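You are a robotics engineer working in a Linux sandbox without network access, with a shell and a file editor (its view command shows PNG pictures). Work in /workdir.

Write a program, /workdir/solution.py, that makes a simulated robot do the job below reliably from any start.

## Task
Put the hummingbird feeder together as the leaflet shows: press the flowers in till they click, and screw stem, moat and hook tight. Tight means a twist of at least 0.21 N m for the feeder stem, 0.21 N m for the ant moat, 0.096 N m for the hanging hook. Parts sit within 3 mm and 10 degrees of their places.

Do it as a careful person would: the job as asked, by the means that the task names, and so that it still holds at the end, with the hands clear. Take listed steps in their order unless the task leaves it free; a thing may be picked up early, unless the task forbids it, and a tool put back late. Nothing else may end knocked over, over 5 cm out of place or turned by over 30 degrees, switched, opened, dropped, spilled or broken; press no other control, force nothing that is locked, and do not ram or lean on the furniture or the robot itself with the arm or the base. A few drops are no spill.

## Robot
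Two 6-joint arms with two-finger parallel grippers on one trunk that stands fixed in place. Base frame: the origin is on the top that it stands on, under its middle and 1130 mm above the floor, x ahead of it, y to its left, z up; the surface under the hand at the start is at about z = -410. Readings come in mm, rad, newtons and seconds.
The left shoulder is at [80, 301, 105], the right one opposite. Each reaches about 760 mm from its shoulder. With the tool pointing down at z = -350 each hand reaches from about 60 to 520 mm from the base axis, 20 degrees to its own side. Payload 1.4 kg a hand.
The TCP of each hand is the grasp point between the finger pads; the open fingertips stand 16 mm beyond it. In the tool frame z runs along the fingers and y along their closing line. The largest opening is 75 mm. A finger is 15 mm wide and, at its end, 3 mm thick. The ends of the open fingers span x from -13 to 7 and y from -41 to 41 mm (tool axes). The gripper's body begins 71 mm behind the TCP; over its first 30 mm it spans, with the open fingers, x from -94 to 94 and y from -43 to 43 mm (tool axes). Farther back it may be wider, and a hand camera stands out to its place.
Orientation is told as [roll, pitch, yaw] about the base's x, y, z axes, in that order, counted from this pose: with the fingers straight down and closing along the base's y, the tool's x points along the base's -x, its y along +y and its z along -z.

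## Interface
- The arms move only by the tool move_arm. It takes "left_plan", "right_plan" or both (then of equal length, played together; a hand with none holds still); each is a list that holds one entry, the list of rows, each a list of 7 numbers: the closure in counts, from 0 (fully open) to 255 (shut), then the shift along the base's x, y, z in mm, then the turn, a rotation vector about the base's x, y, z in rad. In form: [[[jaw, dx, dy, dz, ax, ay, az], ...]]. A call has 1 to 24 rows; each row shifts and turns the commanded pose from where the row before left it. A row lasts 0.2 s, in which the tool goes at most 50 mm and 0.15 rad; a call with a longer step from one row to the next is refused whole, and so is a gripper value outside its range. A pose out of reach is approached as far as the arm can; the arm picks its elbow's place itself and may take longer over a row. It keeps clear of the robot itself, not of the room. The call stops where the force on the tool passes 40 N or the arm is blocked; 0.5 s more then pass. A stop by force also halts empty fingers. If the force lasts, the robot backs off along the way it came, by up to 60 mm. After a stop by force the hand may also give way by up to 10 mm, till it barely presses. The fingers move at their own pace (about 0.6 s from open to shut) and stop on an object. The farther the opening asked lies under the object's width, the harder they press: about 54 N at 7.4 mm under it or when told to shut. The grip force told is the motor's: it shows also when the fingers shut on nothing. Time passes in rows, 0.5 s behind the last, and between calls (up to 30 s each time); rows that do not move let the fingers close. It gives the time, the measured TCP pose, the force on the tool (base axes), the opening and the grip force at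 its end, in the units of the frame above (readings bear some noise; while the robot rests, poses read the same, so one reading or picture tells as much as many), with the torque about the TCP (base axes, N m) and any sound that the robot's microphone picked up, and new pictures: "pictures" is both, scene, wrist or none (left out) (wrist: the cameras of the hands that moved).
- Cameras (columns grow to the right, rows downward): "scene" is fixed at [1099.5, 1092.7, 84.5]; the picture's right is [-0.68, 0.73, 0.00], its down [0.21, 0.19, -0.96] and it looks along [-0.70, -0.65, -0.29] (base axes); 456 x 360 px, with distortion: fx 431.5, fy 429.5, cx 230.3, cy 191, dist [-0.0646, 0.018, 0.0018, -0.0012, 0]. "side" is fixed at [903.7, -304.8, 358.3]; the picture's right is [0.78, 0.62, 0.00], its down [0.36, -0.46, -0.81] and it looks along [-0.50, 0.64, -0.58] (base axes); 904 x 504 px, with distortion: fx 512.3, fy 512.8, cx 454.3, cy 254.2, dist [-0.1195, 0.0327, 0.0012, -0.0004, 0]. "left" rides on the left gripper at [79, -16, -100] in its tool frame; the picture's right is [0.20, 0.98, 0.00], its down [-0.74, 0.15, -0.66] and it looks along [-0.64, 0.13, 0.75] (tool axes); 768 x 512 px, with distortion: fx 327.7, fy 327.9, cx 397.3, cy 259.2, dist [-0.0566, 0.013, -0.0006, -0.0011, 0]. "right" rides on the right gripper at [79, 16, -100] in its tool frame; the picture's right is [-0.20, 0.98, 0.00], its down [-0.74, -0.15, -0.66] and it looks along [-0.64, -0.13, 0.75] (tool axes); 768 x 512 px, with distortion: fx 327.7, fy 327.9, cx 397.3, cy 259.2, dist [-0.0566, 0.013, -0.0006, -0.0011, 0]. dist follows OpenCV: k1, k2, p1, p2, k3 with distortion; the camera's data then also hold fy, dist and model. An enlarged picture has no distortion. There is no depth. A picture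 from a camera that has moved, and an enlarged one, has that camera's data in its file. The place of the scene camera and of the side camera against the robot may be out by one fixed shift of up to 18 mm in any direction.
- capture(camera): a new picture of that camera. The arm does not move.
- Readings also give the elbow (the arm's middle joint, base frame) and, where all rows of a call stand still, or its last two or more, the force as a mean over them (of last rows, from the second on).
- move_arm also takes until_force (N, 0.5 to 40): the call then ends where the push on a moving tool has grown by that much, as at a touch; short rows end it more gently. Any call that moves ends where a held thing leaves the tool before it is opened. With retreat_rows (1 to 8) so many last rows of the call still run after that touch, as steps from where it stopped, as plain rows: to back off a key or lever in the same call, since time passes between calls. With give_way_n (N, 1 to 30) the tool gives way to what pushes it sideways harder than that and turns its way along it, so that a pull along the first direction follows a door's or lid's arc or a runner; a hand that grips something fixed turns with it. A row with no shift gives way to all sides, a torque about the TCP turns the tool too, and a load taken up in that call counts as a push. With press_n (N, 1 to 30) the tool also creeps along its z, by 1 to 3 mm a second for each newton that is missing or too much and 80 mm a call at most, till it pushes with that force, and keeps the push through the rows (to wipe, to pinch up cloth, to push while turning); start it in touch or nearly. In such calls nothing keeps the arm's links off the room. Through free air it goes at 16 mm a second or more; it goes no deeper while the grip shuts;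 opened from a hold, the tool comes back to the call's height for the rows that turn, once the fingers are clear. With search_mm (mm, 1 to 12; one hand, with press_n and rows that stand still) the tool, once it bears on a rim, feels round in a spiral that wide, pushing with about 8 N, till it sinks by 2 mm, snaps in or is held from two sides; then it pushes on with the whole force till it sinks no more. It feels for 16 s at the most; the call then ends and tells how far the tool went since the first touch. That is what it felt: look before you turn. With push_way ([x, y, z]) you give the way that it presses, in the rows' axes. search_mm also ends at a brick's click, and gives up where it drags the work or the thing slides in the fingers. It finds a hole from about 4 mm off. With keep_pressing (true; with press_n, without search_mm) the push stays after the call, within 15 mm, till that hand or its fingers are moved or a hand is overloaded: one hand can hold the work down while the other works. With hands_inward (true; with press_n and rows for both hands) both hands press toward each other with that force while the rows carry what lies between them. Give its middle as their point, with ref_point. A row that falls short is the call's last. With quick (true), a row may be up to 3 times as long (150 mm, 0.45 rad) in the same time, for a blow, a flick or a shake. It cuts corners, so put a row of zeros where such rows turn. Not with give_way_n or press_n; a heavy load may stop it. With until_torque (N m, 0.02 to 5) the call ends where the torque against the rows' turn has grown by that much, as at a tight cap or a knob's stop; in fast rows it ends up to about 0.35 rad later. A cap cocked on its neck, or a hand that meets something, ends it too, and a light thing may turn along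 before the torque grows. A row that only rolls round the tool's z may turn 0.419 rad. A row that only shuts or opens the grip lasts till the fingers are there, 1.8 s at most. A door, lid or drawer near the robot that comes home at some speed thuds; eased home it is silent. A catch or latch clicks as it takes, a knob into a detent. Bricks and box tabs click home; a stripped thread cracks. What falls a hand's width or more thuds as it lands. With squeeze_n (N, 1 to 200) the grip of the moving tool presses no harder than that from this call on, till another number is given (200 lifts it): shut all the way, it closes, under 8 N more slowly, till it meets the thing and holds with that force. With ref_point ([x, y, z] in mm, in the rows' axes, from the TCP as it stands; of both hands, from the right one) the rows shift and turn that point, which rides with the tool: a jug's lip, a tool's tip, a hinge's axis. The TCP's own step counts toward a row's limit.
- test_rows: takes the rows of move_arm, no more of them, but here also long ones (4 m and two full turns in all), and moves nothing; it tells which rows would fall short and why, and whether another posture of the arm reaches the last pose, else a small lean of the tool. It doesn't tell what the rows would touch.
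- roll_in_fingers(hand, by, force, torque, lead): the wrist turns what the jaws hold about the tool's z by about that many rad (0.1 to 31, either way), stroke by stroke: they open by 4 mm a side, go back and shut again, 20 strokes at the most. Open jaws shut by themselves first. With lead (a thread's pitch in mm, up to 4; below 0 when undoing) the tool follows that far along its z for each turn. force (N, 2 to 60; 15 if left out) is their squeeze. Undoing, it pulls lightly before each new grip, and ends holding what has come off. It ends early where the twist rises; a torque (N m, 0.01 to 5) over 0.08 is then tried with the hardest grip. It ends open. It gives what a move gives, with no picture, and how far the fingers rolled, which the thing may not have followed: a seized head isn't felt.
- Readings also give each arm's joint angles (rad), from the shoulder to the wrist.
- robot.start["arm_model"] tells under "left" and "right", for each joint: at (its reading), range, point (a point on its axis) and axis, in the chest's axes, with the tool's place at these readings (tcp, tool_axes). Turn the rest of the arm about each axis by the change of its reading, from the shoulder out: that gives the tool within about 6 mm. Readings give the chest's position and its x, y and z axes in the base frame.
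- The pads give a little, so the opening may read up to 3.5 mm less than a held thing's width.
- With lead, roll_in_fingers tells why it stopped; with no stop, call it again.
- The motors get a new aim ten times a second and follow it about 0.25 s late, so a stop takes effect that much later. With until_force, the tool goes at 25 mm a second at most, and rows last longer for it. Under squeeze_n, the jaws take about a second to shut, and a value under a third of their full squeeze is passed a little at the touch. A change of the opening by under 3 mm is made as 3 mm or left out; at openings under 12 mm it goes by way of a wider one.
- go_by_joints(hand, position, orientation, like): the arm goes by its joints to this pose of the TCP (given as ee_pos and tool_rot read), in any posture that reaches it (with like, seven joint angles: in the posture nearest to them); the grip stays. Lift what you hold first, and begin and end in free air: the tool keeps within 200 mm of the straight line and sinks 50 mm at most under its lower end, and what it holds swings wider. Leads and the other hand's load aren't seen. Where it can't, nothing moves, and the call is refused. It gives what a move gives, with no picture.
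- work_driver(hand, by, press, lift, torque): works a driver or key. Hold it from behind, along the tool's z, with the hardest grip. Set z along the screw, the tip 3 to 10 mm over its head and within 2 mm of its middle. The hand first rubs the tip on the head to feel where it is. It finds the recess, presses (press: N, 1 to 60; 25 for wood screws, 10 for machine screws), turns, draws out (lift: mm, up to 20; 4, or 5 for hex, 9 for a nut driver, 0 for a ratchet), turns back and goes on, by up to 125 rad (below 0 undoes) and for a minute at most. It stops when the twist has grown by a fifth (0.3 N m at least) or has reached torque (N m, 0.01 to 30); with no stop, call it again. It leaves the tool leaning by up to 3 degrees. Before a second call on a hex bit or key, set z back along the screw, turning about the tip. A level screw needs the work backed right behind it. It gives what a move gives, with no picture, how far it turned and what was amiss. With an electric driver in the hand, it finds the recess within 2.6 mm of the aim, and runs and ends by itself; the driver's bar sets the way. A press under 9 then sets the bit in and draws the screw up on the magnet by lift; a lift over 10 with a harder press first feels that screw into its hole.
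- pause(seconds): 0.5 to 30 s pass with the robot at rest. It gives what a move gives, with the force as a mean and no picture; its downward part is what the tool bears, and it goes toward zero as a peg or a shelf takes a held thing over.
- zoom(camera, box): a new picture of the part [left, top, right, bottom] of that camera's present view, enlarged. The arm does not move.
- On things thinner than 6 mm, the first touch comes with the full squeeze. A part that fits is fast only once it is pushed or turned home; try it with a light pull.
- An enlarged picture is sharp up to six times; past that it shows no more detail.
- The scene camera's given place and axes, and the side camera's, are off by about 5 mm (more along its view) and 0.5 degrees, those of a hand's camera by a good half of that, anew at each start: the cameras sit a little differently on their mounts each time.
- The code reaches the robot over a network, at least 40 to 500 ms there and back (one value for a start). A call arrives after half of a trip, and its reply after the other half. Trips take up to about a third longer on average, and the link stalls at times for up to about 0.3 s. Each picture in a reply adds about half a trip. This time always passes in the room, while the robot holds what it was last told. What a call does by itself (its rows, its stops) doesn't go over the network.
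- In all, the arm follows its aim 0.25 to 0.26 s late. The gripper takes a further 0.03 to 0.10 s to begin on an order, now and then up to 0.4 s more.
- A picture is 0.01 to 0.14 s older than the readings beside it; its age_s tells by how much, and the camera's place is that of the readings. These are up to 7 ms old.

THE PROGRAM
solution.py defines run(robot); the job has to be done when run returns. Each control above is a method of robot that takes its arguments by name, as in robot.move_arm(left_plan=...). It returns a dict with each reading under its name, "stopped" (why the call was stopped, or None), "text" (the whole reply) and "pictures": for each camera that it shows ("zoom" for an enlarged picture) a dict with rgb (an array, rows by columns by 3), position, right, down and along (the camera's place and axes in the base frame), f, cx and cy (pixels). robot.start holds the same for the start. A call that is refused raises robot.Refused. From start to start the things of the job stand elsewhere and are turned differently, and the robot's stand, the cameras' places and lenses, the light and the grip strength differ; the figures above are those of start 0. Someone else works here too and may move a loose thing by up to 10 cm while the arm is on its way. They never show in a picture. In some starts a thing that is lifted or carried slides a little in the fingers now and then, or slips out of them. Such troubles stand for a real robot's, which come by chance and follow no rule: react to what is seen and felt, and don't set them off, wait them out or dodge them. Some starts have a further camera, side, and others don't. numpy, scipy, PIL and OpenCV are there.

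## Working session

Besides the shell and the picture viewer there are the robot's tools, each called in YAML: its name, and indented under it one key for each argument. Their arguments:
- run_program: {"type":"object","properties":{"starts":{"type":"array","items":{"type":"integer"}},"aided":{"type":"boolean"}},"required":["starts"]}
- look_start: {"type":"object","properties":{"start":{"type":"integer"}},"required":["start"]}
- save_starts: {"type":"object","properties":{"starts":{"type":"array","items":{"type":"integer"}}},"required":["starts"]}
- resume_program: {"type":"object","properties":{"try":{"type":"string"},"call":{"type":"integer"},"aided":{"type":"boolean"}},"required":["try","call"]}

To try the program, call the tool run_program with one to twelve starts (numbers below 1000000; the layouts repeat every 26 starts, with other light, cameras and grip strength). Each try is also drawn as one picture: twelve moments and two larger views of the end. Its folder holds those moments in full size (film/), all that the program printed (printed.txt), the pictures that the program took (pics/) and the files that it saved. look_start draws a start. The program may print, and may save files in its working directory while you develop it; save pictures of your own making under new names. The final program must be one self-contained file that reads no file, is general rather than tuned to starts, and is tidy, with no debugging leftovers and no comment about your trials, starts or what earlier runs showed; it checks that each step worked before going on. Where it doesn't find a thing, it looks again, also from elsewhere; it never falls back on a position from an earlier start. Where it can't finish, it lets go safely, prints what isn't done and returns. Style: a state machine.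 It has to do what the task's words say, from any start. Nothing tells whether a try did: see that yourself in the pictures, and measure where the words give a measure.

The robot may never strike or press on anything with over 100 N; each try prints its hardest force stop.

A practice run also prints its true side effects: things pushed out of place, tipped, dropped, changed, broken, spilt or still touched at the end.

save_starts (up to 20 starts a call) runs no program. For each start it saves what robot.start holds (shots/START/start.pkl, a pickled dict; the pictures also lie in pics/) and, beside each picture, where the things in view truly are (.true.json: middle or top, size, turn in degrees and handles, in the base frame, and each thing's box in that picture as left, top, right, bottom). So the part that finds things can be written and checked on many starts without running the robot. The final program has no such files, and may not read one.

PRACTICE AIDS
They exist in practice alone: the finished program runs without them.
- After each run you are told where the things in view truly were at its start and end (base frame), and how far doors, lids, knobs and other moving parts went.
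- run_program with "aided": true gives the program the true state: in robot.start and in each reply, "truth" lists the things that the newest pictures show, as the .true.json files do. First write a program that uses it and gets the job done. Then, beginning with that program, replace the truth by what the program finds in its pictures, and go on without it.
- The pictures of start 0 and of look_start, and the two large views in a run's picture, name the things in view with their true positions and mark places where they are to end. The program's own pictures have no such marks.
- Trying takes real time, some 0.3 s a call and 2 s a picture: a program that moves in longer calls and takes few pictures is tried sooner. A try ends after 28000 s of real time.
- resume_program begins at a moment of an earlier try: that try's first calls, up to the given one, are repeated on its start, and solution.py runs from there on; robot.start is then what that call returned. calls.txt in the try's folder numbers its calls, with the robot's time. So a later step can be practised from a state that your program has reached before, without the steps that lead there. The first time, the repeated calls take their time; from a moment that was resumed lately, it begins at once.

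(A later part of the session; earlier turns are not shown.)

```bash
cd /workdir/dev; cat p10_geom.py p20_parts.py p25_steps.py p40_arm.py
```

```text
import contextlib
import copy
import enum
import functools
import itertools
from collections import namedtuple

import cv2
import numpy as np
from scipy.optimize import least_squares
from scipy.spatial import ConvexHull
from scipy.spatial.transform import Rotation

UP = np.array([0.0, 0.0, 1.0])
DOWNWARD = np.diag([-1.0, 1.0, -1.0])      # tool axes with the fingers straight down
TABLE_Z = -410.0
TABLE = np.array([(215, -200), (605, 950)])    # corners of the area in which parts may be


# ---------------------------------------------------------------- geometry

def unit(v):
    v = np.asarray(v, float)
    return v / np.maximum(np.linalg.norm(v, axis=-1, keepdims=True), 1e-12)


def turn(rotvec):
    return cv2.Rodrigues(np.asarray(rotvec, float))[0]


def rotvec(matrix):
    return Rotation.from_matrix(matrix).as_rotvec()


def turn_onto(a, b):
    """The shortest turn that takes direction a to direction b."""
    axis = np.cross(a, b)
    return turn(unit(axis) * np.arctan2(np.linalg.norm(axis), np.dot(a, b)))


def angle_between(a, b):
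    return np.arccos(np.clip(np.dot(a, b), -1, 1))


def wrap(angle, period=2 * np.pi):
    return (angle + period / 2) % period - period / 2


def squared_up(columns):
    """The turn nearest to three roughly orthogonal axes."""
    u, _, v = np.linalg.svd(np.transpose(columns))
    return u @ v


def but(things, *left_out):
    return [thing for thing in things if thing not in left_out]


def circle(radius, z, count):
    angles = np.arange(count) * 2 * np.pi / count
    return np.c_[radius * np.cos(angles), radius * np.sin(angles), np.full(count, z)]


class Pose:
    """A rigid placement: axes R and origin p."""

    def __init__(self, p=(0, 0, 0), R=None):
        self.p = np.array(p, float)
        self.R = np.eye(3) if R is None else np.array(R, float)

    def __matmul__(self, other):
        R = self.R @ other.R
        return Pose(self.p + self.R @ other.p, 1.5 * R - 0.5 * R @ R.T @ R)     # keeps the axes square

    def __call__(self, points):
        return np.asarray(points, float) @ self.R.T + self.p

    @property
    def inverse(self):
        return Pose(-self.R.T @ self.p, self.R.T)

    @property
    def axis(self):
        return self.R[:, 2]

    @property
    def spin(self):
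        return np.arctan2(self.R[1, 0], self.R[0, 0])

    def levelled(self, about=None):
        return self.turned(turn_onto(self.axis, UP), about)

    def shifted(self, shift):
        return Pose(self.p + shift, self.R)

    def turned(self, R, about=None):
        about = self.p if about is None else about
        return Pose(about + R @ (self.p - about), R @ self.R)

    def nudged(self, step):
        return Pose(self.p + step[:3], turn(step[3:]) @ self.R)

    def step_to(self, other):
        return np.r_[other.p - self.p, rotvec(other.R @ self.R.T)]


# ---------------------------------------------------------------- the parts

# Colours are given relative to the table top's.
COLOURS = {
    "table": (1.0, 1.0, 1.0), "red": (0.9, 0.25, 0.32), "green": (0.3, 0.65, 0.45),
    "yellow": (1.15, 0.97, 0.38), "orange": (1.1, 0.6, 0.25), "brass": (0.75, 0.6, 0.22),
    "white": (1.15, 1.22, 1.38), "clear": (0.95, 1.0, 1.09), "dark": (0.25, 0.22, 0.25),
    "wood": (0.8, 0.65, 0.45),
}
COLOUR_NAMES = list(COLOURS)
PORTS = circle(40, 10, 6)                  # the mouths of the cover's holes


def lathe(colour, *outline, at=(0.0, 0.0)):
    """Segments (x, y, r0, z0, r1, z1, colour) of a surface turned about a vertical axis."""
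    return [(*at, *a, *b, COLOUR_NAMES.index(colour)) for a, b in zip(outline, outline[1:])]


def stud(z, length):
    return lathe("brass", (2.9, z), (2.9, z + length - 1), (2, z + length), (0, z + length))


def petals():
    return sum((lathe("yellow", (0, 12.8), (5.3, 12.8), (5.3, 21), (0, 21), at=point[:2])
                for point in circle(7.3, 0, 5)), [])


# Each shape stands on its own z = 0, sizes in mm.
SHAPES = {name: np.array(segments) for name, segments in {
    "dish": lathe("clear", (56, 0), (60, 3), (60, 13), (66, 15), (66, 17), (60, 17), (60, 34),
                  (58, 34), (58, 3), (0, 3))
    + lathe("red", (11.8, 3), (11.8, 10), (8, 10), (8, 47), (5.5, 50), (0, 50)) + stud(50, 12),
    "ring": lathe("red", (62.2, 0), (64.8, 0), (65.6, 2), (65.6, 10), (65, 11), (61.7, 11),
                  (61.7, 2), (62.2, 0))
    + lathe("red", (86.4, 0), (90.3, 0), (90.3, 4), (89.3, 5), (86, 5), (86.4, 0)),
    "guard": lathe("white", (8.5, 0), (52, 0), (52, 3), (13, 3), (13, 15), (12, 16), (8.5, 16),
                   (8.5, 0)),
    "cover": lathe("red", (8.5, 6.2), (56, 6.2), (56, 0), (57.5, 0), (57.5, 6), (64, 6), (64, 9),
                   (63, 10), (14, 10), (14, 23), (13, 24), (8.5, 24), (8.5, 6.2)),
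    "flower": lathe("yellow", (0, 0), (4, 0), (4.5, 1), (4.5, 12.8))
    + lathe("yellow", (5, 21), (0, 21)) + petals()
    + lathe("orange", (4.5, 21.1), (0, 21.1)) + lathe("dark", (1.5, 21.2), (0, 21.2)),
    "stem": lathe("red", (0, 0), (12.5, 0), (13, 15), (5, 23), (5, 67), (11, 73), (11, 75), (4, 75),
                  (4, 85), (0, 85)) + stud(85, 12),
    "shade": lathe("green", (4.6, 22), (67, 0), (69, 0), (69, 1.5), (40, 16), (13, 25), (13, 34),
                   (4.6, 34), (4.6, 22)),
    "moat": lathe("red", (0, 0), (21, 0), (24, 3), (24, 25), (23, 26), (21.5, 26), (21.5, 3), (7, 3),
                  (7, 29), (0, 29)) + stud(29, 10),
    "hook": lathe("brass", (0, 0), (9.7, 0), (10, 12.5), (1.8, 15.5), (1.8, 27), (0, 27)),
    "socket": lathe("wood", (21, 0), (21, 11), (0, 11)),      # the holder round one flower
}.items()}

# What tells how a part is turned: points, the colour they have or lack, and the part's symmetry.
WIRE = np.array([(13.2 * np.cos(a), 0, 44 + 13.2 * np.sin(a)) for a in np.linspace(-1.1, 3.2, 24)])
WIRE_BALL = np.vstack([WIRE @ turn(UP * angle).T for angle in np.arange(8) * np.pi / 4])
SHAPES["whole hook"] = np.vstack([SHAPES["hook"]] + [
    lathe("brass", (0, z - 2.3), (2.3, z), (0, z + 2.3), at=(x, 0)) for x, _, z in WIRE])
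MARKS = {
    "ring": (np.vstack([circle(r, 4, 6) for r in (72, 76, 80)]), "red", 1, 6),
    "cover": (np.vstack([circle(r, 8, 6) for r in (38.5, 40, 41.5)]), "red", -1, 6),
    "flower": (np.vstack([circle(r, 21, 5) for r in (10.5, 11.5)]), "yellow", 1, 5),
    "hook": (WIRE, "brass", 1, 1),
}


@functools.cache
def surface(kind):
    """Points all over a shape."""
    points = [WIRE_BALL] if kind == "hook" else []
    for x, y, r0, z0, r1, z1, _ in SHAPES[kind]:
        for r, z in np.linspace((r0, z0), (r1, z1), int(np.hypot(r1 - r0, z1 - z0) / 7) + 2):
            points.append(circle(r, z, int(min(2 * r, 8 + r)) + 1) + [x, y, 0])
    return np.unique(np.vstack(points).round(1), axis=0)


class Part:
    def __init__(self, kind, pose):
        self.kind = kind
        self.pose = pose
        self.shape = SHAPES[kind]
        self.height = self.shape[:, [3, 5]].max()
        self.radius = np.max(self.shape[:, [2, 4]].max(1) + np.hypot(*self.shape[:, :2].T))
        self.size = np.hypot(self.radius, self.height / 2)
        self.small = self.radius < 30
        self.ported = False

    def show_ports(self):
        """Adds the holes to the cover's shape, once it is known how the cover is turned."""
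        walls = [lathe("red", (4.8, 6.2), (4.8, 9.4), (5.4, 10), at=point[:2]) for point in PORTS]
        self.shape, self.ported = np.vstack([SHAPES[self.kind], *walls]), True

    @property
    def middle(self):
        return self.pose([0, 0, self.height / 2])

    @property
    def upright(self):
        return angle_between(self.pose.axis, UP) < 0.17

    @property
    def lowest(self):
        return self.pose(surface(self.kind))[:, 2].min()

    def cast(self, eye, rays):
        """How far each ray from eye runs till it meets the part, and the colour there."""
        x, y, r0, z0, r1, z1, colour = self.shape.T
        o = self.pose.inverse(eye)
        d = rays @ self.pose.R
        dx, dy, dz = d[:, :1], d[:, 1:2], d[:, 2:]
        ox, oy = o[0] - x, o[1] - y
        flat = z0 == z1
        slope = (r1 - r0) / np.where(flat, 1, z1 - z0)
        radius = r0 + slope * (o[2] - z0)
        a = dx ** 2 + dy ** 2 - (slope * dz) ** 2
        b = ox * dx + oy * dy - radius * slope * dz
        c = ox ** 2 + oy ** 2 - radius ** 2
        with np.errstate(divide="ignore", invalid="ignore"):
            t = (z0 - o[2]) / dz
            where = ox + t * dx + 1j * (oy + t * dy)
            hit = flat & (t > 0) & ((np.abs(where) - r0) * (np.abs(where) - r1) <= 0)
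            if self.ported:
                folded = np.abs(where) * np.exp(1j * wrap(np.angle(where), np.pi / 3))
                hit &= np.abs(folded - PORTS[0, 0]) > np.where(z0 < 10, 4.8, 5.4)
            reach = np.where(hit, t, np.inf)
            root = np.sqrt(b * b - a * c)
            for t in ((-b - root) / a, (-b + root) / a):
                z = o[2] + t * dz
                hit = ~flat & (t > 0) & ((z - z0) * (z - z1) <= 0)
                reach = np.minimum(reach, np.where(hit, t, np.inf))
        return reach.min(1), colour[reach.argmin(1)].astype(int)

    def contours(self, eye, spacing):
        """Points and tangents on the creases and on the outlines as seen from eye."""
        o = self.pose.inverse(eye)
        points, tangents = [], []
        rims = np.unique(np.r_[self.shape[:, :4], self.shape[:, [0, 1, 4, 5]]], axis=0)
        for x, y, r, z in rims[rims[:, 2] > 0]:
            a = np.linspace(0, 2 * np.pi, max(16, int(2 * np.pi * r / spacing)), endpoint=False)
            points.append(np.c_[x + r * np.cos(a), y + r * np.sin(a), 0 * a + z])
            tangents.append(np.c_[-np.sin(a), np.cos(a), 0 * a])
        for x, y, r0, z0, r1, z1, _ in self.shape:
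            if z0 == z1:
                continue
            cosine = (r0 + (r1 - r0) / (z1 - z0) * (o[2] - z0)) / np.hypot(o[0] - x, o[1] - y)
            count = int(np.hypot(r1 - r0, z1 - z0) / spacing + 0.5)
            if abs(cosine) >= 1 or not count:
                continue
            share = (np.arange(count)[:, None] + 0.5) / count
            for side in (-1, 1):
                a = np.arctan2(o[1] - y, o[0] - x) + side * np.arccos(cosine)
                ends = np.array([[x + r * np.cos(a), y + r * np.sin(a), z]
                                 for r, z in ((r0, z0), (r1, z1))])
                points.append(ends[0] + share * (ends[1] - ends[0]))
                tangents.append(np.tile(unit(ends[1] - ends[0]), (count, 1)))
        return self.pose(np.vstack(points)), np.vstack(tangents) @ self.pose.R.T


def extent(parts):
    """The middle and the radius of a ball round some parts."""
    largest = max(parts, key=lambda part: part.size)
    return largest.middle, max(np.hypot(np.linalg.norm(part.middle - largest.middle), part.size)
                               for part in parts)


def first_hit(parts, eye, rays):
    """Distance, colour and part index of what each ray meets first (the table if nothing)."""
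    reach = np.full(len(rays), np.inf)
    colour = np.zeros(len(rays), int)
    which = np.full(len(rays), -1)
    for index, part in enumerate(parts):
        miss = np.linalg.norm(np.cross(rays, part.middle - eye), axis=1)
        near = np.flatnonzero(miss < part.size + 1)
        if len(near):
            t, c = part.cast(eye, rays[near])
            nearer = t < reach[near]
            hit = near[nearer]
            reach[hit], colour[hit], which[hit] = t[nearer], c[nearer], index
    return reach, colour, which


# The leaflet's steps. Heights are those of a part's foot over the dish's: where it meets its mate,
# where it comes to rest when slid on, and where it is home. twist is what counts as tight.
Step = namedtuple("Step", "kind entry rest home twist")
STEPS = [Step("ring", 34, 18, 18, 0), Step("guard", 50, 10, 10, 0), Step("cover", 44, 28, 28, 0),
         *[Step("flower", 38.5, 30, 29, 0)] * len(PORTS),
         Step("stem", 62, 55, 52, 0.21), Step("shade", 127, 105, 105, 0),
         Step("moat", 149, 142, 139, 0.21), Step("hook", 178, 174, 168, 0.096)]
PITCH = 1.0

# ---------------------------------------------------------------- the arm's build

REAL_JOINTS = [0, 1, 3, 4, 5, 6]
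FINGERTIP = np.array([6.0, 1.6, 15.3])     # its corner on the camera's side, from the pad's middle
PAD_END = np.array([1.0, 0.0, 17.0])       # middle of the fingertips, as they meet things

# Convex pieces of one finger (y counts from its pad) and of the gripper's body, in tool axes.
KNEE = [(6, 0, -13), (6, 7, -13), (-30, 0, -13), (-30, 7, -13)]
FINGER = [np.array([(6, 0, 15.5), (6, 3.3, 15.5), (-4, 0, 15.5), (-4, 3.3, 15.5), *KNEE]),
          np.array([(5, 0, -71), (5, 25, -71), (5, 25, -52), (-70, 0, -45), (-70, 20, -62), *KNEE])]
HOUSING = np.array([(x, y, z) for x in (-94, 7) for y in (-43, 43) for z in (-66, -100)])


def hand_pieces(opening):
    return [HOUSING] + [(piece + [0, opening / 2, 0]) * [1, side, 1]
                        for piece in FINGER for side in (-1, 1)]


def heading_of(tool):
    """The direction on the table at right angles to the closing line, away from the camera."""
    return np.arctan2(-tool.R[0, 1], tool.R[1, 1])


def tool_reading(reply, hand="left"):
    R = Rotation.from_euler("xyz", reply[hand + "_tool_rot"]).as_matrix()
    return Pose(reply[hand + "_ee_pos"], R @ DOWNWARD)


def camera_reading(picture):
    return Pose(picture["position"], squared_up([picture[k] for k in ("right", "down", "along")]))


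class Chain:
    """The joints of the left arm as its own model tells them."""

    def __init__(self, start):
        model = start["arm_model"]["left"]
        chest = np.array(start["chest position"])
        self.zero, self.limits, points, axes = (
            np.array(model[key])[REAL_JOINTS] for key in ("at", "range", "point", "axis"))
        self.points, self.axes = points + chest, unit(axes)
        self.tool = Pose(model["tcp"] + chest, squared_up(model["tool_axes"]))

    def frames(self, joints):
        """The tool's pose, and a point and the axis of each joint."""
        R, p = np.eye(3), np.zeros(3)
        points, axes = np.empty((2, 6, 3))
        for i, angle in enumerate(joints - self.zero):
            points[i], axes[i] = R @ self.points[i] + p, R @ self.axes[i]
            R = R @ turn(self.axes[i] * angle)
            p = points[i] - R @ self.points[i]
        return Pose(p, R) @ self.tool, points, axes

    def pose(self, joints):
        return self.frames(joints)[0]

    def torques(self, joints, point, force):
        """The torque (N m) that a force at a point puts on each joint."""
        _, points, axes = self.frames(joints)
        return np.cross(axes, point - points) @ force / 1000

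    def weight(self, joints):
        """Roughly the torque that the arm's own weight puts on each joint."""
        tool, points, axes = self.frames(joints)
        middles = np.vstack([(points[1:4] + points[2:5]) / 2, points[5], points[5] + 40 * tool.axis])
        masses = np.array([1.5, 1.0, 0.45, 0.4, 0.6]) * (np.arange(1, 6) >= np.arange(6)[:, None])
        levers = np.cross(axes[:, None], middles - points[:, None])[..., 2]
        return -0.00981 * np.sum(masses * levers, 1)

    def solve(self, pose, joints):
        """Joint angles for a tool pose, sought from the given ones; None if there are none."""
        for _ in range(25):
            tool, points, axes = self.frames(joints)
            error = tool.step_to(pose) * [1, 1, 1, 200, 200, 200]
            if np.abs(error).max() < 0.01:
                return joints
            slopes = np.vstack([np.cross(axes, tool.p - points).T, 200 * axes.T])
            step = slopes.T @ np.linalg.solve(slopes @ slopes.T + 9 * np.eye(6), error)
            joints = joints + step * min(1, 0.5 / np.abs(step).max())
            joints[2] = max(joints[2], 0.05)
        return None


class Build:
    """Where the tool and its camera truly are for given joint readings.

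    The errors are: height and tilt of the stand, an offset for each joint, the sag of three joints
    per N m, the play of the first joint, and the camera's place on its mount.
    """

    EXPECTED = np.r_[np.zeros(9), 0, 0.0008, 0.012, 0.0023, np.zeros(6)]
    SPREAD = np.r_[10, 0.02, 0.02, 1e-4, [0.03] * 4, 0.1, 0.0005, 0.0005, 0.005, 0.001,
                   [3] * 3, [0.006] * 3]

    def __init__(self, chain, read_mount, errors=EXPECTED):
        self.chain, self.read_mount, self.errors = chain, read_mount, errors
        self.stand = Pose((0, 0, errors[0])).turned(turn([*errors[1:3], 0]), chain.points[0])
        self.mount = read_mount.nudged(errors[13:])

    def bend(self, weight, lean):
        """What the joints stand beyond their readings."""
        errors = self.errors
        return errors[3:9] + np.r_[-errors[12] * lean, errors[9:12] * weight[1:4], 0, 0]

    def tool(self, joints, lean=0.0):
        return self.stand @ self.chain.pose(joints + self.bend(self.chain.weight(joints), lean))

    def solve(self, pose, near, lean=0.0, margin=0.02):
        """The joint readings that put the tool at a true pose; None if it is out of reach."""
        joints = self.chain.solve(self.stand.inverse @ pose, near)
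        if joints is None:
            return None
        joints = joints - self.bend(self.chain.weight(joints), lean)
        low, high = self.chain.limits.T
        return joints if np.all((joints > low + margin) & (joints < high - margin)) else None


def calibrate(build, surveys, tips, places):
    """Fits the arm's errors and the parts' places to what the camera saw.

    surveys holds (joints, lean, camera pose assumed, {kind: Fit}), tips holds (view, point in the
    tool, pixel), places the rough position of each kind.
    """
    kinds = list(places)
    count = len(Build.EXPECTED)
    jitter = np.r_[[0.4] * 3, [0.002] * 3]
    weights, whiteners = [], []
    for joints, _, camera, fits in surveys:
        weights.append(build.chain.weight(joints))
        slopes = np.vstack([fit.slopes_about(camera.p) for fit in fits.values()]) * jitter
        whiteners.append(np.linalg.inv(np.linalg.cholesky(np.eye(len(slopes)) + slopes @ slopes.T)))

    def unpack(values):
        spots = {kind: np.r_[xy, TABLE_Z] for kind, xy in zip(kinds, values[count:].reshape(-1, 2))}
        return Build(build.chain, build.read_mount, values[:count]), spots

    def misfit(values):
        trial, spots = unpack(values)
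        rows = [(trial.errors - Build.EXPECTED) / Build.SPREAD]
        for (joints, lean, camera, fits), weight, whitener in zip(surveys, weights, whiteners):
            true = trial.stand @ build.chain.pose(joints + trial.bend(weight, lean)) @ trial.mount
            back = camera @ true.inverse
            rows.append(whitener @ np.concatenate([
                fit.misfit(back @ Pose(spots[kind], fit.pose.R)) for kind, fit in fits.items()]))
        for view, point, pixel in tips:
            view.pose = trial.mount
            rows.append((view.project(point) - pixel) / (0.12 * view.scale(point)))
        return np.concatenate(rows)

    start = np.r_[build.errors, np.ravel([places[kind][:2] for kind in kinds])]
    scale = np.r_[Build.SPREAD, np.full(2 * len(kinds), 5.0)]
    result = least_squares(misfit, start, x_scale=scale, loss="soft_l1", f_scale=1.5, max_nfev=25)
    return *unpack(result.x), np.sqrt(np.mean(result.fun ** 2))
```

```bash
cd /workdir/dev; cat p50_hand.py p60_survey.py d00_dev.py dx.py t3.py
```

```text
# ---------------------------------------------------------------- moving the hand

class Setback(Exception):
    """A step did not work out and has to be taken up again."""


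class Hand:
    """The left arm, steered in true poses, with its gripper and camera."""

    TRAIL = np.array([4, 12, 6.5, 7, 5, 4]) / 1000     # how far each joint trails its command
    DRAW_IN = 4.0
    STIFFNESS = np.array([80, 80, 80, 10, 10, 10])     # N m per rad

    def __init__(self, robot):
        self.robot = robot
        start = robot.start
        self.chain = Chain(start)
        self.build = Build(self.chain,
                           tool_reading(start).inverse @ camera_reading(start["pictures"]["left"]))
        self.aim = self.goal = np.array(start["left_joint angles"])[REAL_JOINTS]
        self.way = self.trim = np.zeros(6)
        self.lean = 0.0
        self.closure = 0.0
        self.sounds = ""
        self.table_colour = np.ones(3)
        self.read(start)

    def read(self, reply):
        joints = np.array(reply["left_joint angles"])[REAL_JOINTS]
        tool, points, axes = self.chain.frames(joints)
        slopes = np.vstack([np.cross(axes, tool.p - points).T / 0.15, axes.T / 0.001])
        error = tool.step_to(tool_reading(reply)) / np.repeat([0.15, 0.001], 3)
        joints += np.linalg.solve(slopes.T @ slopes + np.eye(6) / 0.0007 ** 2, slopes.T @ error)
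        self.joints = joints
        self.opening = reply["left_grip_width"]
        self.twist = reply["left_ft_torque"][2]
        self.sounds += "".join(line for line in reply.get("text", "").splitlines()
                               if line.startswith("heard"))

    @property
    def pose(self):
        return self.build.tool(self.joints, self.lean)

    def command(self, aims, **options):
        """Commands the joints through the aims; tells whether the arm was left to do so."""
        last, rows, swivel = self.chain.pose(self.aim), [], self.joints[0]
        for aim in aims:
            if abs(aim[0] - swivel) > 0.008:
                self.lean, swivel = np.sign(aim[0] - swivel), aim[0]
            goal = self.chain.pose(aim)
            length = np.linalg.norm(last.step_to(goal).reshape(2, 3), axis=1)
            for left in range(int(np.max(length / [48, 0.145])) + 1, 0, -1):
                step = last.step_to(goal) / left
                step = np.r_[step[:3].round(1), step[3:].round(3)]
                last = last.nudged(step)
                rows.append([self.closure, *step.tolist()])
        for first in range(0, len(rows), 24):
            reply = self.robot.move_arm(left_plan=[rows[first:first + 24]], **options)
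            self.read(reply)
            if reply["stopped"] or "out of reach" in reply["text"]:
                self.aim = self.goal = self.joints
                self.way = self.trim = np.zeros(6)
                return False
        reached = self.chain.solve(last, aim)
        self.aim = aim if reached is None else reached
        return True

    def follow(self, path, press=0.0, **options):
        """Takes the joints through some postures, leading them by as much as they trail.

        With press, they are also led by what makes the tool bear down with that force.
        """
        aims = []
        give = 1 / self.STIFFNESS + self.build.errors[[9, 9, 10, 11, 11, 11]]
        for joints in path:
            self.way = np.clip(self.way + (joints - self.goal) / 0.002, -1, 1)
            self.goal = joints
            load = self.chain.torques(joints, self.chain.pose(joints)(PAD_END), -press * UP)
            aims.append(joints + self.TRAIL * self.way + self.trim + give * load)
        return self.command(aims, **options)

    def go(self, path):
        """Follows a path on which nothing should be in the way."""
        if not path:
            raise Setback("the arm has no way there")
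        if not self.follow(path):
            raise Setback("the arm was stopped on its way")

    def sweep(self, first, last):
        """The postures on the way from one to another by the joints."""
        poses = [self.chain.pose(joints) for joints in np.linspace(first, last, 9)]
        longest = np.max([np.linalg.norm(a.step_to(b).reshape(2, 3), axis=1)
                          for a, b in zip(poses, poses[1:])], 0)
        return list(np.linspace(first, last, int(8 * np.max(longest / [32, 0.11])) + 2)[1:])

    def through(self, joints, poses):
        """The postures that lead on from one through some poses; none if they are out of reach."""
        path = [joints]
        for pose in poses:
            path.append(self.build.solve(pose, path[-1], self.lean, 0.0))
            if path[-1] is None:
                return []
        return path[1:]

    def line(self, joints, pose, stride):
        """The postures, stride mm apart, on a straight line to a pose."""
        start = self.build.tool(joints, self.lean)
        step = start.step_to(pose)
        count = int(max(np.linalg.norm(step[:3]) / stride, np.linalg.norm(step[3:]) / 0.1)) + 1
        return self.through(joints, [start.nudged(step * (i + 1) / count) for i in range(count)])

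    def move(self, pose, stride=10.0):
        path = self.line(self.goal, pose, stride)
        self.go(path + path[-1:])

    def off(self, pose):
        """How far the tool is from a pose, in mm; height and turn count less."""
        return np.linalg.norm(self.pose.step_to(pose) * [1, 1, 0.4, 30, 30, 15])

    def come_down(self, pose, rise=9.0):
        """Comes down onto a pose in free air, each joint from one side, and learns from the miss."""
        top = self.line(self.goal, pose.shifted(UP * rise), 10)
        down = top and self.line(top[-1], pose, 3.1)
        if down:
            travel = down[-1] - top[-1]
            sway = np.where(travel > 0.001, -1, 1) * np.maximum(0, 0.008 - np.abs(travel))
            down = top + [top[-1] + sway, top[-1]] + down + down[-1:] * 3
        self.go(down)
        miss = self.goal - self.joints
        note("  down", self.pose.step_to(pose)[:3], (self.trim * 1000).round(), self.way.round(1))
        trim = self.trim + (0.45 if np.abs(miss).max() < 0.02 else 0.9) * miss
        self.trim = np.clip(trim, -0.012, 0.012)
        self.aim = self.aim - (trim - self.trim)   # more than friction: the command has strayed

    def settle(self, pose, tolerance):
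        for _ in range(4):
            if self.off(pose) > tolerance:
                self.come_down(pose)
        if self.off(pose) > tolerance + 2.5:
            raise Setback("the hand does not come to its place")

    def lift(self, height):
        """Goes straight up, by less if the arm does not reach so high.

        The arm draws in as its joints reverse, so it is aimed outward by as much.
        """
        outward = turn(UP * self.bearing(self.pose.p)) @ [self.DRAW_IN, 0, 0]
        for rise in np.arange(height, 0, -10):
            path = self.through(self.goal, [self.pose.shifted(outward + UP * z)
                                            for z in np.linspace(min(8, rise), rise, int(rise / 10) + 1)])
            if path:
                return self.go(path + path[-1:])

    def relax(self):
        self.goal, self.way = self.joints, np.zeros(6)
        self.command([self.joints] * 2)

    def set_opening(self, opening):
        self.closure = float(np.clip(round(255 * (1 - opening / 75)), 0, 255))
        self.command([self.aim])

    def picture(self):
        return self.robot.capture(camera="left")["pictures"]["left"]

    def look(self):
        return self.view(self.picture(), self.pose, self.opening)

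    def look_closer(self, view, point, radius):
        """An enlarged picture of what lies round a point in the present view."""
        half = np.clip(radius * view.scale(point), 43, 250) * np.array([1.5, 1])
        centre = np.clip(view.project(point), half, view.size - half)
        box = np.r_[centre - half, centre + half].astype(int).tolist()
        picture = self.robot.zoom(camera="left", box=box)["pictures"]["zoom"]
        return self.view(picture, self.pose, self.opening)

    def view(self, picture, tool, opening):
        """A picture with its true camera, and with the hand itself masked."""
        view = View(picture, tool @ self.build.mount, self.table_colour)
        for piece in hand_pieces(opening):
            view.hide(tool(piece))
        return view

    def guess(self, pose):
        """A posture from which to seek the joints for a pose."""
        outward = self.bearing(pose.p)
        return np.array([-outward, 1.2, 1.3, 0.5, 1.57, wrap(heading_of(pose) - outward)])

    def posture(self, pose):
        return self.build.solve(pose, self.guess(pose))

    def bearing(self, point):
        x, y, _ = point - self.chain.points[0]
        return np.arctan2(y, x)

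    def facing(self, point, yaw=0.0, tilt=0.0):
        return turn(UP * (self.bearing(point) + yaw)) @ turn([0, -tilt, 0]) @ DOWNWARD

# ---------------------------------------------------------------- getting one's bearings

# Outlooks: bearing (deg) and distance from the arm's base, height, yaw and tilt (deg) of the tool.
CLOSE_UPS = [(48, 440, -240, 0, 10), (42, 400, -240, 80, 0), (20, 370, -230, -75, 0),
             (5, 280, -260, 0, 20), (0, 400, -240, 60, -15), (-15, 400, -230, 100, 0),
             (-40, 400, -250, 0, 0), (-35, 300, -240, -50, 15), (-25, 290, -250, 20, 25),
             (-5, 330, -270, 0, -5)]
OVERVIEW = [(-38, 300, -90, 0, -20), (-30, 330, -90, 0, -3), (0, 320, -90, 0, -5),
            (35, 350, -90, 0, -18), (42, 380, -90, 0, 0)]
LANDMARKS = ["dish", "ring", "guard", "cover", "shade", "moat", "stem"]


def park_right_arm(robot):
    shift = np.array([300, -250, 112]) - robot.start["right_ee_pos"]
    count = int(np.linalg.norm(shift) / 35) + 1
    robot.move_arm(right_plan=[[[0, *(shift / count).tolist(), 0, 0, 0]] * count])


def outlook_pose(hand, outlook):
    bearing, distance, z, yaw, tilt = outlook
    point = hand.chain.points[0] * [1, 1, 0] + turn(UP * np.radians(bearing)) @ [distance, 0, z]
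    return Pose(point, hand.facing(point, np.radians(yaw), np.radians(tilt)))


def outlooks_round(hand, point, z):
    """Outlooks on a place on the table from three sides."""
    distance = np.linalg.norm((point - hand.chain.points[0])[:2])
    reach = np.clip(distance - 50, 300, 400)
    return [(np.degrees(hand.bearing(point) + side * 110 / distance), reach, z, -40 * side,
             np.clip((distance - reach - 50) / 5, -20, 15)) for side in (-1, 0, 1)]


def visit(hand, outlook):
    """Takes a picture from an outlook; returns it with the joint readings."""
    joints = hand.posture(outlook_pose(hand, outlook))
    if joints is not None:
        hand.go(hand.sweep(hand.joints, joints) + [joints] * 4)
    return hand.picture(), hand.joints, hand.lean, hand.opening


def shot_view(hand, shot):
    picture, joints, lean, opening = shot
    return hand.view(picture, hand.build.tool(joints, lean), opening)


def table_colour(view):
    """The commonest colour on the part of the table before the arm."""
    points = np.stack(np.mgrid[260:500:6, 100:550:6, TABLE_Z:TABLE_Z + 1], -1).reshape(1, -1, 3)
    pixels = view.project(points)
    return np.median(view.sample(pixels)[view.shows(pixels)], 0)


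def see_fingertips(hand):
    """Pixels of both fingertips at several openings, which tie the camera to the fingers."""
    tips = []
    for opening in (20, 48, 75):
        hand.set_opening(opening)
        picture = hand.robot.zoom(camera="left", box=[250, 120, 550, 320])["pictures"]["zoom"]
        view = View(picture, hand.build.mount, hand.table_colour)
        for side in (-1, 1):
            point = (FINGERTIP + [0, hand.opening / 2, 0]) * [1, side, 1]
            pixel = find_fingertip(view, point)
            if pixel is not None:
                tips.append((view, point, pixel))
    return tips


def survey(hand):
    """Looks over the table and learns the arm's errors; returns the views, the newest first."""
    hand.table_colour = table_colour(shot_view(hand, visit(hand, OVERVIEW[2])))
    tips = see_fingertips(hand)
    shots = [visit(hand, outlook) for outlook in CLOSE_UPS]
    tips += see_fingertips(hand)
    shots += [visit(hand, outlook) for outlook in OVERVIEW]
    if len(tips) < 4:
        raise Setback("the fingertips cannot be made out")
    views = [shot_view(hand, shot) for shot in shots[len(CLOSE_UPS):]]
    parts = [Part(kind, Pose([0, 0, TABLE_Z])) for kind in LANDMARKS]
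    places = {part.kind: part.pose.p for part in parts if search(views, part, [], sink=8, tilt=0.03)}
    for radius, sink, tilt in ((40, 8, 0.03), (8, 2, 0.01)):
        surveys = []
        for shot in shots:
            view = shot_view(hand, shot)
            parts = [Part(kind, Pose(place)) for kind, place in places.items()]
            fits = {part.kind: measure(view, part, but(parts, part), radius, sink, tilt)
                    for part in parts}
            fits = {kind: result for kind, result in fits.items() if result.share > 0.65}
            if fits:
                surveys.append((shot[1], shot[2], view.pose, fits))
        if len(surveys) < 6:
            raise Setback("too few of the parts are in sight")
        hand.build, places, scatter = calibrate(hand.build, surveys, tips, places)
        note("survey", [len(s[3]) for s in surveys], len(tips), round(scatter, 2))
    return ([shot_view(hand, shot) for shot in shots[::-1]],
            [Part(kind, Pose(place)) for kind, place in places.items()])

import pickle,traceback,time,sys,base64,zlib
np.set_printoptions(precision=2,suppress=True,linewidth=200)
NOTES=[];CALLS=[]
def note(*a):
    t=f"[{len(CALLS)}] "+" ".join(f"{x:.2f}" if isinstance(x,float) else str(x) for x in a);NOTES.append(t)
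    if ECHO: print(t)
ECHO=False
def slim(r):
    r=dict(r)
    if r.get('pictures'): r['pictures']={k:dict(v,rgb=None) for k,v in r['pictures'].items()}
    return r
RESUME=None
def fatten(r):
    r=dict(r)
    if r.get('pictures'): r['pictures']={k:dict(v,rgb=(cv2.imread(v['rgb']) if isinstance(v['rgb'],str) else cv2.imdecode(np.frombuffer(v['rgb'],np.uint8),1))[:,:,::-1].copy()) for k,v in r['pictures'].items()}
    return r
def load_calls(d):
    import glob,os
    st,calls,*parent=pickle.load(open(d+'/calls.pkl','rb'))
    if parent:
        k=0
        if parent[0]:
            st,old=load_calls('/workdir/runs/'+parent[0][0]);k=parent[0][1];calls[:k]=old[:k]
        else:
            for c,v in st['pictures'].items(): v['rgb']=d+'/pics/000_%s.png'%c
        F=[f for f in sorted(glob.glob(d+'/pics/*.png'),key=lambda f:int(os.path.basename(f).split('_')[0])) if not os.path.basename(f).startswith('000_')]
        P=[v for c in calls[k:] for v in c[2].get('pictures',{}).values()]
        assert len(F)==len(P),(len(F),len(P))
        for f,v in zip(F,P): v['rgb']=f
    return st,calls
class Spy:
    def __init__(s,robot):
        s.robot=robot;s.start=robot.start;s.Refused=robot.Refused;s.old=[]
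        if RESUME and not getattr(type(robot),'replay',0):
            st,calls=load_calls('/workdir/runs/'+RESUME[0]);s.start=fatten(st);s.old=calls[:RESUME[1]]
        s.truth=s.start.get('truth')
    def __getattr__(s,name):
        def call(**k):
            if len(CALLS)<len(s.old):
                n,kk,r=s.old[len(CALLS)];r=fatten(r)
                if n!=name or kk!=k: NOTES.append('[%d] DIFFERS'%len(CALLS))
                k=kk
            else: r=getattr(s.robot,name)(**k)
            CALLS.append((name,k,slim(r)))
            if r.get('truth'): s.truth=r['truth'];TRUTH.clear();TRUTH.update(enumerate(r['truth']))
            odd=[l[:150] for l in r.get('text','').split('\n') if (l.startswith(('stopped','heard')) or 'out of reach' in l) and 'as much as was asked' not in l]
            if odd: note('!',odd)
            return r
        return call
def spied(fn):
    def run(robot):
        spy=Spy(robot)
        try: fn(spy)
        except Exception: note(traceback.format_exc());print(NOTES[-1][-1200:])
        if not getattr(type(robot),'replay',0):
            import resource;note('cpu',time.process_time(),'MB',resource.getrusage(0).ru_maxrss//1000);pickle.dump((slim(spy.start),CALLS,RESUME),open('calls.pkl','wb'));open('notes.txt','w').write("\n".join(NOTES)+"\n")
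    return run
TRUTH={}
def truth(part):
    T=[t for t in TRUTH.values() if t['name'].split()[-1]==('port' if part.kind=='flower' else part.kind)]
    if not T: return ''
    t=min(T,key=lambda t:np.linalg.norm(np.array(t['centre'][:2])-part.pose.p[:2]))
    return "T(%d %d z%d y%d t%d)"%(*t['centre'][:2],np.mean(t['foot_top_z'])+410-(59 if part.kind=='hook' else part.height)/2+0.5,t['yaw'],t['tilt'])
def drops(robot):
    job=Job(robot);hand=job.hand;park_right_arm(robot);job.survey()
    rng=np.random.default_rng(int(robot.start['right_ee_pos'][0]*10)+int(abs(robot.start['left_ee_pos'][1])*10));log=[]
    for kind in ['flower','flower','stem','hook','flower','moat','flower','shade','guard','cover','ring']:
        job.steps=[s for s in STEPS if s.kind==kind][:1];job.seat=None
        try:
            if job.choose() is not State.APPROACH: continue
            job.approach();job.grasp()
            more=rng.choice([0,0,rng.uniform(10,70)])
            if more: hand.lift(more)
            job.let_go();hand.robot.pause(seconds=1.0)
            at=job.part.pose.p.copy();job.get_clear()
            n=len(CALLS);T={}
            views=[]
            for o in outlooks_round(hand,at,-270):
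                v=job.views_from([o])
                if v: views.append((len(CALLS),v[0].pose.p,v[0].pose.R,hand.pose.p,hand.pose.R,hand.opening))
            log.append(dict(kind=kind,at=at,more=more,views=views,known=[(p.kind,p.pose.p,p.pose.R) for p in job.bench.things],colour=hand.table_colour))
            note('DROP',kind,round(more),at,len(views),truth(job.part))
        except Setback as e:
            note('SETBACK',e);job.let_go();job.get_clear()
    pickle.dump(log,open('drops.pkl','wb'))
    which=int(robot.start['left_ee_pos'][0]*10)%3
    if which:
        dish=job.bench.feeder[0];GRIPS['dish']=Grip(0,35,16,40,0);out=hand.bearing(dish.pose.p)
        try:
            hand.set_opening(40);pose=grasp_pose(dish,out+0.4,0);job.travel(pose.shifted(UP*40));hand.come_down(pose);hand.set_opening(0)
            hand.move(grasp_pose(dish,out-0.5,0) if which==1 else pose.shifted([0,-62,0]),5);hand.relax();hand.set_opening(40);hand.lift(60)
        except Setback as e: note('SETBACK',e)
    job.finish()
run=spied(drops)
from rp import *
import time
H,P,C,get=recorded('23_14')
others=[P['dish']]
def show(pose,part):
    if pose is None: return 'none'
    return 'y%+4d t%+3d lean%3d'%(np.degrees(wrap(heading_of(pose)-H.bearing(pose.p))),np.degrees(np.arcsin(-pose.R[2,0])),np.degrees(angle_between(pose.axis,-part.pose.axis)))
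print('reach')
for kind,pl in (('shade',(287,828)),('shade',(460,746)),('shade',(400,780)),('shade',(470,780)),('moat',(540,-60)),('moat',(580,-60)),('guard',(580,110)),('stem',(590,100))):
    p=standing(kind,pl);print(kind,round(np.hypot(pl[0]-60,pl[1]-300)),show(best_posture(H,Room(H,others,GRIPS[kind].opening),grasp_choices(H,p)),p))
for kind,tilt,xy in (('stem',92,(480,330)),('hook',100,(480,380)),('hook',100,(540,380)),('flower',180,(460,520)),('flower',90,(460,520)),('moat',149,(480,0)),('flower',90,(340,100))):
    for az in (0,60,120,180) if tilt<180 else (0,):
        p=Part(kind,Pose([*xy,0],turn(UP*(H.bearing(np.r_[xy,0])+np.radians(az)))@turn([0,np.radians(tilt),0])@turn(UP*np.pi/2)))
        p.pose=p.pose.shifted(UP*(TABLE_Z-Part('whole hook' if kind=='hook' else kind,p.pose).lowest));t=time.time()
        g=best_posture(H,Room(H,others,HOLDS[kind].opening),grasp_choices(H,p));s=show(g,p)
        if g:
            seat=g.inverse@p.pose;r=best_posture(H,Room(H,others,HOLDS[kind].opening),rest_choices(H,Part(kind,seat),others))
            s+=' -> '+show(r,p)[:11]+(' part %d at %s'%(np.degrees(angle_between((r@seat).axis,UP)),(r@seat).p.round()) if r else '')
        print(kind,tilt,xy,az,s,'%.1fs'%(time.time()-t))
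```

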